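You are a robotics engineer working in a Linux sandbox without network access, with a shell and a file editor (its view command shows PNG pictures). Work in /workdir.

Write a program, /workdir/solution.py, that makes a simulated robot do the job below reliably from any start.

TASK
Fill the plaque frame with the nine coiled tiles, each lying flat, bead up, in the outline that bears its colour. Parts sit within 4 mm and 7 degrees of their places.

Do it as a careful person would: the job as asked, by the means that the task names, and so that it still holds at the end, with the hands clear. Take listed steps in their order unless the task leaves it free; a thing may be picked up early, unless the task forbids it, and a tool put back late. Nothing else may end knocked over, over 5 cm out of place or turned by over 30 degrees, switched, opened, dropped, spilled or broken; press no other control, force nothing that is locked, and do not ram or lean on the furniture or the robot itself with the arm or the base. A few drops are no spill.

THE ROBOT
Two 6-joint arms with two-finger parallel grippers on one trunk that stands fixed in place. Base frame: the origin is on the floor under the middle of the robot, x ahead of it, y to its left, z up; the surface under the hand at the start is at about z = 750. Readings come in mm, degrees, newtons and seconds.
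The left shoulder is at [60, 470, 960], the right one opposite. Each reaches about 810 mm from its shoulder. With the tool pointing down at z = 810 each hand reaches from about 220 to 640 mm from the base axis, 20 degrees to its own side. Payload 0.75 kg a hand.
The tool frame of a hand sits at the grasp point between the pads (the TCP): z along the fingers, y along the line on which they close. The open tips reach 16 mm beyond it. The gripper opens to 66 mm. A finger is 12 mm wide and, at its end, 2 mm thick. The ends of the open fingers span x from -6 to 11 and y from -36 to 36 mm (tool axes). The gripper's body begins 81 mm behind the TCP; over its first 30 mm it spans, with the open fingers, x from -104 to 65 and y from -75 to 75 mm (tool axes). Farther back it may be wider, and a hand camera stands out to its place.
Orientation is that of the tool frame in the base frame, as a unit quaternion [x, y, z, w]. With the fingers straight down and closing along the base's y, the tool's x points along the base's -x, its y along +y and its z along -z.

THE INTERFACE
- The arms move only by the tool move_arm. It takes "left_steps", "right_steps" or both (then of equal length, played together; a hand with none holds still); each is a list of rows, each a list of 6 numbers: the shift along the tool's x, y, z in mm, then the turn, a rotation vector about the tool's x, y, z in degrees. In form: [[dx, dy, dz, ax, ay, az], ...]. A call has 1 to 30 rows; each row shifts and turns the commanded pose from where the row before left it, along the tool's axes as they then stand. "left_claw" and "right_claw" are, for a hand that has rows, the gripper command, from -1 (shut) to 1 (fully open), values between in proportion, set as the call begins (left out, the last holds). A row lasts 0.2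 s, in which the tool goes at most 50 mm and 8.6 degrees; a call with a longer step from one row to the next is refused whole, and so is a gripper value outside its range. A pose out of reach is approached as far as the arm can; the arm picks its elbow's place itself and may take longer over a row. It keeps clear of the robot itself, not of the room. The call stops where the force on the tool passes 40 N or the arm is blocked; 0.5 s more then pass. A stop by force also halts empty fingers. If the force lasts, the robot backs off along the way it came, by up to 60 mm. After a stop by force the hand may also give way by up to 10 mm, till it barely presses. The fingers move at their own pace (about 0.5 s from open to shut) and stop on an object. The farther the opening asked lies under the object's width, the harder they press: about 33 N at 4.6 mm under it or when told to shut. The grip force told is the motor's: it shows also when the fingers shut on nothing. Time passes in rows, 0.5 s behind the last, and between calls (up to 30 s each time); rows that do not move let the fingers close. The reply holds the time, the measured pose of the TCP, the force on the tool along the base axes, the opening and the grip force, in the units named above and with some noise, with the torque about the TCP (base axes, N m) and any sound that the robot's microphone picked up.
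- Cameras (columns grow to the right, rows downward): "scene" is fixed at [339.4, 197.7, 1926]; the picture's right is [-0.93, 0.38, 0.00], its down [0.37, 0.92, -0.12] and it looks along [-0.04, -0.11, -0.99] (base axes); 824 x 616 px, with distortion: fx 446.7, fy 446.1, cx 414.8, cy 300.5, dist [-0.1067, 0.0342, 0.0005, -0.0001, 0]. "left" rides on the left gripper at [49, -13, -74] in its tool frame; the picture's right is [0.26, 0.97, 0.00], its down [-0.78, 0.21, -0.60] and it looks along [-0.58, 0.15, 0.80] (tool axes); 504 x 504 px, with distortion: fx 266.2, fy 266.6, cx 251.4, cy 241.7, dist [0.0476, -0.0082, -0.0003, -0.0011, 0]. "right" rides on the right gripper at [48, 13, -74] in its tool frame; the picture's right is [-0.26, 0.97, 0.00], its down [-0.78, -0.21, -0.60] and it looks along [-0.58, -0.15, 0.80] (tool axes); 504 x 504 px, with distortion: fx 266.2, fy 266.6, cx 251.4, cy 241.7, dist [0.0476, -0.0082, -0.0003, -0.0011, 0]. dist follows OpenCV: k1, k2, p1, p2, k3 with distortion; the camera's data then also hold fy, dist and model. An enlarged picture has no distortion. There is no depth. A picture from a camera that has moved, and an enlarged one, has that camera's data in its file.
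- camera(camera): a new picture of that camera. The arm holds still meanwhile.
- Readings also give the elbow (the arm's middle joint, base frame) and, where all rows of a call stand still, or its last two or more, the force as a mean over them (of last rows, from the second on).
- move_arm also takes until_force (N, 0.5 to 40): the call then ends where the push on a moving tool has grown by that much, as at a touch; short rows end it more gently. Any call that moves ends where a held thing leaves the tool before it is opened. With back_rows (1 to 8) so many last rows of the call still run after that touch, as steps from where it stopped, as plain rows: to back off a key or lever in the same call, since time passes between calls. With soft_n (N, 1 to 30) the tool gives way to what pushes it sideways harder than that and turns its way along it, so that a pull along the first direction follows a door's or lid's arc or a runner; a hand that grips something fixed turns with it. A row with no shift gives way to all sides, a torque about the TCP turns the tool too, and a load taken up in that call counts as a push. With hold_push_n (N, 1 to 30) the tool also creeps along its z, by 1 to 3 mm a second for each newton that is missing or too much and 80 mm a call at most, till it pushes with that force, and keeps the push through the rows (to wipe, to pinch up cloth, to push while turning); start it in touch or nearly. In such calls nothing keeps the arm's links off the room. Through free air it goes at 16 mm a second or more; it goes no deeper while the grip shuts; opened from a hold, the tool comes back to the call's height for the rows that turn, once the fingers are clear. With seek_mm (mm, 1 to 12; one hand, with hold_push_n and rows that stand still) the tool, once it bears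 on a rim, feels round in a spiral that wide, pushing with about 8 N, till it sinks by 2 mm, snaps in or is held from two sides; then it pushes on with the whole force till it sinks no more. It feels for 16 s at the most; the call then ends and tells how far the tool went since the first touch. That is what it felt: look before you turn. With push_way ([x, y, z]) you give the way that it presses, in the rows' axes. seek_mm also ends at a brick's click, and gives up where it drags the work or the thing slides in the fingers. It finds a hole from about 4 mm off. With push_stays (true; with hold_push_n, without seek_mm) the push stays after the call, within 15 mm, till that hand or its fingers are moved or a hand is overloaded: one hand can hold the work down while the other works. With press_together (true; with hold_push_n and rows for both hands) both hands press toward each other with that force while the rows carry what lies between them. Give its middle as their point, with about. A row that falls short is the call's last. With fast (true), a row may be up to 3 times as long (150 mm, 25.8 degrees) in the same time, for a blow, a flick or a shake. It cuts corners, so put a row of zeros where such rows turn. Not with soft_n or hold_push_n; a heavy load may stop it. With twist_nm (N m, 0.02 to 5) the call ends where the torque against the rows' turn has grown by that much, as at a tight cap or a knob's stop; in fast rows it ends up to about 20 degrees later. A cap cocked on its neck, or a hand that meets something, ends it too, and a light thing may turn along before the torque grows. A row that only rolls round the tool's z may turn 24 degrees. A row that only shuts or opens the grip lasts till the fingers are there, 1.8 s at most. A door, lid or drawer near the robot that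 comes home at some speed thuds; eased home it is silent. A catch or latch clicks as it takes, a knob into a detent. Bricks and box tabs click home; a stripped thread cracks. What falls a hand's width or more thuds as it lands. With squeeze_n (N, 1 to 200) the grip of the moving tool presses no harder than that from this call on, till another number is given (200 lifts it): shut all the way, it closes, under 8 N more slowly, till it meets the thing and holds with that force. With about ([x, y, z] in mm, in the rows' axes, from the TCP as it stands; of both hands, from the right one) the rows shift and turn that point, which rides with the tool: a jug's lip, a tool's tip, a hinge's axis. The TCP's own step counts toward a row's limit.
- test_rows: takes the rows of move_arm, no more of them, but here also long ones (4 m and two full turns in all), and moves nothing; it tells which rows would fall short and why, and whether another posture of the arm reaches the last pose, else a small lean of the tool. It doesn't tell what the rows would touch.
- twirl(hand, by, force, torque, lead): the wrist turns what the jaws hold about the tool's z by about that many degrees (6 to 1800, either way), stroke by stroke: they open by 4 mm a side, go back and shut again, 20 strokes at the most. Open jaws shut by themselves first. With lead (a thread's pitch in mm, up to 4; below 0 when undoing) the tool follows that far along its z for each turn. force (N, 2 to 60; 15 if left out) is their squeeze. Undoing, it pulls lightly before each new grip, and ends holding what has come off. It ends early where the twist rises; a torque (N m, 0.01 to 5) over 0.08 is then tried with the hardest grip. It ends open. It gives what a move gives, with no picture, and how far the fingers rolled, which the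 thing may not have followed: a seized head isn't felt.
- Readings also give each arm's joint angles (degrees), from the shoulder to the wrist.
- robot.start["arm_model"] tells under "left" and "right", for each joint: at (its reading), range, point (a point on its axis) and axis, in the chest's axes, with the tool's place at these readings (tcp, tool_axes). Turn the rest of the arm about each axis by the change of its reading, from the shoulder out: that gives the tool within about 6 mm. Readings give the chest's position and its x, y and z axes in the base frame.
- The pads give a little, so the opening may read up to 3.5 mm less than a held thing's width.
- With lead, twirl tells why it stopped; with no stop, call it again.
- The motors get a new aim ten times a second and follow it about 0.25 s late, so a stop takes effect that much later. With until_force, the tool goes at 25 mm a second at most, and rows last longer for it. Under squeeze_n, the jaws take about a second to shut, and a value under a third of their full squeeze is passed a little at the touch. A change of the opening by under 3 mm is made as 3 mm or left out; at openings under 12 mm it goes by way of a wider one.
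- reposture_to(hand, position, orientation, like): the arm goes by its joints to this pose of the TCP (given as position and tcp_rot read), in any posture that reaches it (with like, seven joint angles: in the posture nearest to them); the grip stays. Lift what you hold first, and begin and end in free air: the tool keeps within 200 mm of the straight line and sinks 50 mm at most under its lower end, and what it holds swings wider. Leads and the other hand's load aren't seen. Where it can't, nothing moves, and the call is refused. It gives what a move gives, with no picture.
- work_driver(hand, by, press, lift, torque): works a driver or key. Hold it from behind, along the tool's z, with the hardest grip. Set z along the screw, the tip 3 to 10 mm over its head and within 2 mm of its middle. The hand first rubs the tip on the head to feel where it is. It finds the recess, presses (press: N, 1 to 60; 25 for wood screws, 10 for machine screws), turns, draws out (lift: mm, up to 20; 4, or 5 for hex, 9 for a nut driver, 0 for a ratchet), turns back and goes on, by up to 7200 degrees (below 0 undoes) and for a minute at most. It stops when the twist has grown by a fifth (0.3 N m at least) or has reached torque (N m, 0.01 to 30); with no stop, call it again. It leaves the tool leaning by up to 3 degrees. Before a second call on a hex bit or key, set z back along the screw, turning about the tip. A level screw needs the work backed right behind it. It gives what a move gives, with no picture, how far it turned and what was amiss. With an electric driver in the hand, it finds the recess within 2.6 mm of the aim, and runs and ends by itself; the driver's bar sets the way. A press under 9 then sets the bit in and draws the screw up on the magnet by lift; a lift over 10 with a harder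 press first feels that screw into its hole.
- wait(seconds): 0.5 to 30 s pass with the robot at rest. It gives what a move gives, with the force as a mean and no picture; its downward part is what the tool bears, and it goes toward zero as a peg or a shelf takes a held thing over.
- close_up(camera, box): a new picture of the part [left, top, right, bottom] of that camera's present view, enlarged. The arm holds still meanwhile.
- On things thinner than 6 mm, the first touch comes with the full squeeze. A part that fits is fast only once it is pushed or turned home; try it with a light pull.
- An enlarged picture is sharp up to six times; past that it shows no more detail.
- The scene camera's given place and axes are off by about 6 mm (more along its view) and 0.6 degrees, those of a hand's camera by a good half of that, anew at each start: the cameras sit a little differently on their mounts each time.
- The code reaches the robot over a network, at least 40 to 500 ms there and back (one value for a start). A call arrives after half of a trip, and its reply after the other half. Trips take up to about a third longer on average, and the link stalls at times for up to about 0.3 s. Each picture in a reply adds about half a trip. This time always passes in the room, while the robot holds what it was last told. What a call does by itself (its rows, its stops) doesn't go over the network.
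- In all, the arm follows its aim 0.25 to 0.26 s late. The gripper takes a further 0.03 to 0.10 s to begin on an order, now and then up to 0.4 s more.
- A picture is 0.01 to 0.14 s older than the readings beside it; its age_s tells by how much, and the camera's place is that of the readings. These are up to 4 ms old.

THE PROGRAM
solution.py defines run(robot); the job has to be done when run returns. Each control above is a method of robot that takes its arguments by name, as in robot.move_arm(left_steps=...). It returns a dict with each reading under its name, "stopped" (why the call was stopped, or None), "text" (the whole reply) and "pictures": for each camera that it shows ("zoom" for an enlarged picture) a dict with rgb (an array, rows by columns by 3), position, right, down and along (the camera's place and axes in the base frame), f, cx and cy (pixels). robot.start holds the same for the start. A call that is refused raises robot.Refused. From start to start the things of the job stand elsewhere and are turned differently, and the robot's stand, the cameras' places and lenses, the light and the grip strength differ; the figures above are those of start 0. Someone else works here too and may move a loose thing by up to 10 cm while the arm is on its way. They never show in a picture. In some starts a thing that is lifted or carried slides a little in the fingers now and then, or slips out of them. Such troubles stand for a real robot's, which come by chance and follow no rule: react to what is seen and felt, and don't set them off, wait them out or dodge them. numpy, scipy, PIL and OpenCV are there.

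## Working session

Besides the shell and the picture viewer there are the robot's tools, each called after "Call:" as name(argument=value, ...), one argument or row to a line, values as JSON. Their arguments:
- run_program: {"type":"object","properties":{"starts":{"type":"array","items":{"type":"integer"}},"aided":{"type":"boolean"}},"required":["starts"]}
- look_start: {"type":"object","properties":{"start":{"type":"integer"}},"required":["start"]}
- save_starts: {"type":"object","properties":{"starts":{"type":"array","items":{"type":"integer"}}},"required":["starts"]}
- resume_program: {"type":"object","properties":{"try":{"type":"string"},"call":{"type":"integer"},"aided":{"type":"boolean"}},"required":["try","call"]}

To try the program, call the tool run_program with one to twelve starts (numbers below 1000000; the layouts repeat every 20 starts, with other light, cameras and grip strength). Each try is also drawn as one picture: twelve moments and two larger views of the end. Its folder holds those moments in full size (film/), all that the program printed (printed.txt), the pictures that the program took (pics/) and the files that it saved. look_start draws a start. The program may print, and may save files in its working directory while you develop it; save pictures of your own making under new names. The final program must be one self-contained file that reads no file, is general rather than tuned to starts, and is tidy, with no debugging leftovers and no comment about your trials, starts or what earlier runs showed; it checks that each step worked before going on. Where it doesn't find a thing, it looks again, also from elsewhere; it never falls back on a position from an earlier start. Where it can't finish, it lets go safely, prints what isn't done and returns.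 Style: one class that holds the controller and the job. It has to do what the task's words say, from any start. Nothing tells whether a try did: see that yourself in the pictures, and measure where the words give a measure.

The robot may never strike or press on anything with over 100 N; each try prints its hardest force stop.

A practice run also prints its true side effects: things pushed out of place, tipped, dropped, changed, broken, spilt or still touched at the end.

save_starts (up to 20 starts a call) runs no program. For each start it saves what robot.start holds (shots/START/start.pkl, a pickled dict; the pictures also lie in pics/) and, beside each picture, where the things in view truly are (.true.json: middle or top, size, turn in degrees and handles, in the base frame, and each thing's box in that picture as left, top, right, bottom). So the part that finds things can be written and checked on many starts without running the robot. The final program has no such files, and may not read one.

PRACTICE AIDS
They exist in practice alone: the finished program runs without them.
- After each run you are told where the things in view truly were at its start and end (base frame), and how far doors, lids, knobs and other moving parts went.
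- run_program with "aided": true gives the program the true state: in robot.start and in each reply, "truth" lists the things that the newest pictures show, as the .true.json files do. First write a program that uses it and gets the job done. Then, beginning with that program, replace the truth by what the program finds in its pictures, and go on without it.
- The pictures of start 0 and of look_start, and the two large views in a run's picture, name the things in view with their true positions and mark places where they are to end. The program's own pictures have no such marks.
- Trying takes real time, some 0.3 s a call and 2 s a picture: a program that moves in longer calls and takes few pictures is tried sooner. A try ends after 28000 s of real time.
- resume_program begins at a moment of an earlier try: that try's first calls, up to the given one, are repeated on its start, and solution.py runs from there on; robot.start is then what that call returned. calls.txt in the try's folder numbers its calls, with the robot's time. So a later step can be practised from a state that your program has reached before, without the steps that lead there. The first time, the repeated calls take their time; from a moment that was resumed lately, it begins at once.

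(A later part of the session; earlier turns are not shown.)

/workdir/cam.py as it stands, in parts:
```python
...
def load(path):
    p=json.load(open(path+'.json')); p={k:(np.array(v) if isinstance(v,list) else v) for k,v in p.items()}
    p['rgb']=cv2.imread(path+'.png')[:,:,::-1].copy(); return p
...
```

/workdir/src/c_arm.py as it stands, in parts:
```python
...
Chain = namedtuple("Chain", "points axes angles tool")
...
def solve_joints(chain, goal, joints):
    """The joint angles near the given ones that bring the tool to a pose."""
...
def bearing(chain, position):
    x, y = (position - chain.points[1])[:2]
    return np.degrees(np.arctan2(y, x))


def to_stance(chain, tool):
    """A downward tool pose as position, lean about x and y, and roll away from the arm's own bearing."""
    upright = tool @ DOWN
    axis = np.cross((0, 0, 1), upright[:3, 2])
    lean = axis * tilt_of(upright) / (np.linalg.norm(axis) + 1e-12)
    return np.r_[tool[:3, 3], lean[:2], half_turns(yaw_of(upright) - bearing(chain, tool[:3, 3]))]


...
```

```bash
cd /workdir; cat > t6.py <<'EOF'
from lib import *
ch,L=pickle.load(open('runs/008_start1/log.pkl','rb')); ch=Chain(**ch)
for k in range(0,22):
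    o=[]
    for tag,t,C,T,G in L:
        if tag[1]==k:
            o.append('%.0f(%.0f)'%(T[2,3],C[2,3]-T[2,3])); P=T
    print(k,round(np.hypot(P[0,3]-60,P[1,3]-470)),round(to_stance(ch,P)[5]),' '.join(o))
EOF
python3 t6.py
```

```text
0 521 68 865(10) 834(12) 824(21) 825(20) 818(21) 817(18) 817(10) 861(24)
1 506 83 864(11) 837(8) 819(16) 813(19) 810(12) 861(24)
2 507 -106 867(8) 838(7) 823(16) 823(17) 816(16) 812(11) 862(23)
3 383 -22 864(11) 844(1) 834(-0) 826(-2) 818(-1) 814(0) 805(-0) 873(12)
4 473 21 868(7) 842(3) 824(5) 818(2) 808(4) 864(21)
5 515 -32 867(8) 835(10) 822(21) 823(22) 817(20) 816(12) 860(24)
6 401 5 862(13) 840(5) 834(4) 826(2) 819(2) 815(2) 807(2) 867(18)
7 424 83 869(6) 842(3) 827(2) 814(3) 806(2) 868(17)
8 404 62 870(5) 844(1) 832(2) 824(1) 814(2) 805(2) 867(18)
9 364 -78 866(10) 844(1) 833(1) 824(1) 819(1) 816(-1) 806(0) 874(11)
10 409 -26 869(6) 843(2) 828(1) 816(0) 807(1) 869(16)
11 504 48 866(9) 839(6) 824(15) 822(17) 818(14) 816(7) 865(20)
12 347 21 867(8) 846(-1) 832(-0) 824(0) 819(0) 814(1) 806(-0) 873(12)
13 531 99 867(8) 824(21) 828(21) 815(20) 815(12) 862(23)
14 532 0 866(9) 821(24) 835(22) 825(21) 817(19) 815(12) 861(24)
15 515 88 854(21) 826(19) 833(19) 828(16) 821(14) 815(14) 815(5) 860(25)
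16 372 -100 862(13) 845(0) 827(0) 815(0) 806(0) 870(15)
17 449 82 868(7) 842(3) 829(7) 825(6) 819(2) 809(2) 866(19)
18 473 50 867(8) 842(2) 833(2) 824(3) 820(2) 815(2) 806(2) 861(24)
19 476 49 868(7) 842(3) 826(4) 816(3) 807(3) 862(23)
20 496 67 866(9) 839(6) 830(9) 824(8) 818(6) 812(2) 863(22)
21 436 23 859(16) 836(9) 829(13) 827(10) 820(8) 816(7) 812(2) 867(18)
```

```bash
cd /workdir; cat > t6.py <<'EOF'
from lib import *
ch,L=pickle.load(open('runs/008_start1/log.pkl','rb')); ch=Chain(**ch)
tp=0
for tag,t,C,T,G in L:
    if tag[1] in (0,2,11,14):
        q0=np.array([-bearing(ch,T[:3,3]),30,88,0,62,to_stance(ch,T)[5]]); q=solve_joints(ch,T,q0); c=solve_joints(ch,C,q)
        print(tag,round(t-tp,1),q[[1,2,4]],(c-q))
    tp=t
for s in (1,10):
  ch,L=pickle.load(open(f'runs/008_start{s}/log.pkl','rb')); ch=Chain(**ch)
  A=sorted((round(np.hypot(G[0,3]-60,G[1,3]-470)),[round(C2[2,3]-T2[2,3]) for tg,_,C2,T2,_ in L if tg[1]==tag[1]][1:]) for tag,t,C,T,G in L if tag[0]=='hover')
  if s==10: print(A)
EOF
python3 t6.py
```

```text
('travel', 0) 5.2 [46.39 55.09 80.75] [-0.07  0.01 -2.04  0.07  0.87  0.06]
('hover', 0) 1.0 [46.48 61.08 75.09] [ 0.04 -1.21 -0.04  0.05 -0.32  0.05]
('glide', 0, 0) 0.8 [45.97 64.04 71.92] [-0.16 -2.06 -0.34  0.15 -0.02 -0.14]
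('glide', 0, 1) 0.7 [45.9  63.95 71.93] [-0.04 -2.21  0.1   0.18 -0.14 -0.03]
('glide', 0, 2) 0.8 [45.55 65.88 70.66] [ 0.09 -2.19 -0.08  0.1  -0.3   0.11]
('glide', 0, 3) 0.8 [45.45 66.31 70.02] [ 0.04 -1.78 -0.39  0.16 -0.09 -0.08]
('down', 0) 1.1 [45.32 66.62 68.75] [ 0.03 -0.94 -0.21  0.16 -0.02 -0.06]
('up', 0) 1.0 [42.13 63.76 77.89] [-0.13 -1.91 -1.26  0.19  0.48 -0.16]
('travel', 2) 6.2 [44.36 58.43 80.55] [-0.26 -0.28 -1.04 -0.    0.13 -0.56]
('hover', 2) 1.0 [44.35 64.2  74.72] [-0.08 -1.09  0.64  0.1  -0.68 -0.16]
('glide', 2, 0) 1.1 [44.24 67.42 71.98] [ 0.23 -2.13  0.6   0.05 -1.1  -0.04]
('glide', 2, 1) 0.8 [44.19 67.53 71.86] [ 0.   -1.96  0.16  0.11 -0.76 -0.13]
('glide', 2, 2) 1.6 [44.19 69.08 69.86] [ 0.1  -1.83  0.08 -0.06 -0.37  0.03]
('down', 2) 1.2 [44.19 69.82 68.45] [ 0.11 -1.09 -0.21 -0.1  -0.15  0.05]
('up', 2) 1.1 [39.99 67.54 77.37] [ 0.03 -1.8  -1.36  0.09  0.38 -0.06]
('travel', 11) 2.4 [41.11 64.57 75.22] [-0.16 -0.41 -0.99  0.06  0.09  0.14]
('hover', 11) 1.0 [41.21 69.89 69.63] [-0.07 -0.92  0.47  0.06 -0.69  0.09]
('glide', 11, 0) 1.1 [41.2  73.01 66.43] [ 0.19 -1.79  0.19  0.02 -0.62  0.44]
('glide', 11, 1) 0.8 [41.14 73.47 66.27] [ 0.18 -1.75 -0.24  0.05 -0.48  0.42]
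('glide', 11, 2) 1.4 [41.14 74.37 65.04] [ 0.15 -1.43 -0.21  0.08 -0.5   0.37]
('down', 11) 1.1 [41.14 74.69 63.81] [ 0.06 -0.66 -0.11  0.12 -0.47  0.14]
('up', 11) 1.2 [37.09 72.24 72.82] [-0.15 -1.9  -0.72 -0.16  0.03  0.1 ]
('travel', 14) 3.4 [53.16 42.14 89.32] [-0.04 -0.32 -1.22  0.04  0.24 -0.38]
('hover', 14) 0.9 [52.9  51.34 81.82] [ 0.28 -2.46 -0.05  0.08 -0.26  0.07]
('glide', 14, 0) 0.8 [50.04 54.1  79.14] [ 0.06 -2.38  0.15  0.14 -0.53  0.14]
('glide', 14, 1) 2.0 [49.35 57.35 76.62] [ 0.1  -2.09 -0.26  0.25 -0.45  0.04]
('glide', 14, 2) 1.8 [49.23 59.18 74.48] [ 0.29 -1.78 -0.49  0.02 -0.11  0.41]
('down', 14) 1.2 [49.12 59.68 73.35] [ 0.25 -1.02 -0.45  0.01 -0.18  0.24]
('up', 14) 0.9 [46.6  55.56 83.73] [ 0.08 -1.34 -2.25 -0.04  0.96  0.42]
[(357, [0, 0, 1, 1, 2, 2, 12]), (371, [4, 4, 4, 3, 3, 3, 16]), (373, [2, 1, 1, 2, 1, 1, 13]), (380, [4, 2, 3, 3, 15]), (391, [3, 2, 1, 1, 1, 1, 14]), (393, [4, 4, 3, 4, 4, 17]), (393, [6, 6, 4, 4, 3, 17]), (408, [5, 5, 3, 1, 1, 1, 15]), (413, [1, 2, 2, 2, 2, 16]), (416, [1, 2, 2, 2, 15]), (427, [8, 10, 8, 4, 4, 18]), (430, [2, 2, 1, 2, 16]), (444, [4, 5, 4, 5, 20]), (446, [13, 17, 16, 13, 10, 5, 20]), (457, [4, 8, 6, 4, 5, 20]), (458, [4, 6, 4, 4, 4, 4, 21]), (467, [13, 18, 14, 6, 22]), (480, [2, 2, 2, 2, 21]), (481, [5, 6, 5, 4, 4, 5, 22]), (485, [6, 7, 5, 5, 23]), (487, [5, 6, 5, 5, 22]), (487, [6, 11, 10, 9, 5, 22]), (489, [5, 12, 12, 5, 23]), (504, [7, 15, 14, 13, 5, 24]), (510, [10, 17, 20, 19, 11, 22]), (513, [8, 15, 15, 8, 23]), (513, [14, 22, 22, 20, 13, 23]), (515, [10, 20, 20, 19, 15, 22]), (520, [14, 23, 22, 22, 19, 14, 26]), (522, [13, 21, 20, 20, 13, 22]), (524, [22, 21, 19, 17, 16, 8, 25]), (528, [15, 21, 21, 19, 18, 12, 24]), (529, [15, 23, 22, 16, 27]), (531, [15, 24, 23, 24, 22, 16, 26]), (540, [23, 23,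 22, 16, 25]), (540, [24, 24, 23, 23, 17, 26])]
```

```bash
cd /workdir; python3 - <<'EOF'
from lib import *
for s in range(20):
    st=pickle.load(open(f'shots/{s}/start.pkl','rb')); p=st['pictures']['scene']
    print(s,p['position'].round(),round(p['f']),p['rgb'].shape[:2],'L',np.round(st['left_position']),'R',np.round(st['right_position']))
L=pickle.load(open('runs/004_start1/log.pkl','rb'))
print([r['text'] for t,r in L if t[0]=='plaque'][0][:600]); print([r['text'] for t,r in L if t[0]=='move'][3][:900])
EOF
```

```text
0 [ 339.  198. 1926.] 447 (616, 824) L [ 287.   34. 1046.] R [ 403. -434. 1085.]
1 [  16.  349. 1848.] 667 (616, 824) L [382. 631. 951.] R [ 394. -337.  988.]
2 [ 597.  107. 2224.] 755 (616, 824) L [ 350.   33. 1005.] R [ 428. -307. 1051.]
3 [ 473.  436. 1869.] 468 (616, 824) L [398. 123. 960.] R [ 370. -266. 1002.]
4 [ 559.  226. 2238.] 755 (616, 824) L [ 323.  142. 1028.] R [ 372. -188. 1000.]
5 [ 675.   64. 1872.] 640 (616, 824) L [ 284.   50. 1046.] R [ 391. -301. 1071.]
6 [ 439.  -66. 2254.] 755 (616, 824) L [ 344.   78. 1041.] R [ 309. -171. 1069.]
7 [ 570.  219. 1829.] 578 (616, 824) L [286. -30. 959.] R [ 312. -453. 1086.]
8 [ 668.  175. 1815.] 661 (616, 824) L [ 345.   74. 1026.] R [ 357. -218. 1067.]
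9 [ 662.  470. 1824.] 523 (616, 824) L [328. 129. 992.] R [ 270. -102. 1077.]
10 [ 608.  245. 2224.] 755 (616, 824) L [ 270.  104. 1070.] R [ 381. -168.  961.]
11 [ 604.  366. 1860.] 517 (616, 824) L [338. 102. 996.] R [ 314. -161. 1036.]
12 [ 401.   86. 1904.] 636 (616, 824) L [ 282.   63. 1073.] R [ 418. -362. 1054.]
13 [ -22.  112. 2227.] 755 (616, 824) L [ 337.  105. 1018.] R [ 381. -168.  988.]
14 [ 350.   78. 1919.] 637 (616, 824) L [ 287.   26. 1040.] R [ 346. -234. 1026.]
15 [ 449.  200. 1885.] 548 (616, 824) L [352.   1. 959.] R [ 414. -410.  991.]
16 [ 460.  469. 1882.] 482 (616, 824) L [365. 202. 987.] R [ 338. -101. 1037.]
17 [ 406.   15. 2269.] 730 (616, 824) L [351.  26. 960.] R [ 406. -313. 1080.]
18 [ 126.    7. 1936.] 514 (616, 824) L [409. 564. 977.] R [ 271. -406. 1019.]
19 [ 700.  260. 1865.] 644 (616, 824) L [377. 178. 984.] R [ 331. -119.  997.]
4.34 times; it has an f, cx and cy of its own
clock: 9.1
left_position: [110.9, 760.3, 1045.4]
left_tcp_rot: [-0.64, 0.768, -0.009, 0.0]
left_contact_force: [-0.1, -3.2, -0.8]
left_moment: [-0.1, 0.06, -0.01]
left_grip_width: 65.9
left_gripper_force: 0.1
left_joint angles: [-80.6, -11.6, 0.0, 105.5, 0.8, 86.8, -1.1]
left_elbow: [59.9, 467.8, 1266.1]
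right_position: [110.4, -762.7, 1044.8]
right_tcp_rot: [0.642, 0.767, 0.012, -0.001]
right_contact_force: [-0.6, 4.7, -2.6]
right_moment: [-0.12, -0.08, 0.0]
right_grip_width: 65.9
right_gripper_force: 0.1
right_joint angles: [-80.9, -11.0, 0.0, 105.0, 1.0, 87.0, -1.1]
right_elbow: [60.1, -471.1, 1265.8]
right joints allow a turn about the tool's z of: [170.0, -170.0]
chest position: [-0.1, 0.0, 960.1]
chest axes: [[1.0, 0.0, 0.0], [0.0, 1.0, 0.0], [0.0, 0.0, 1.0]]
```

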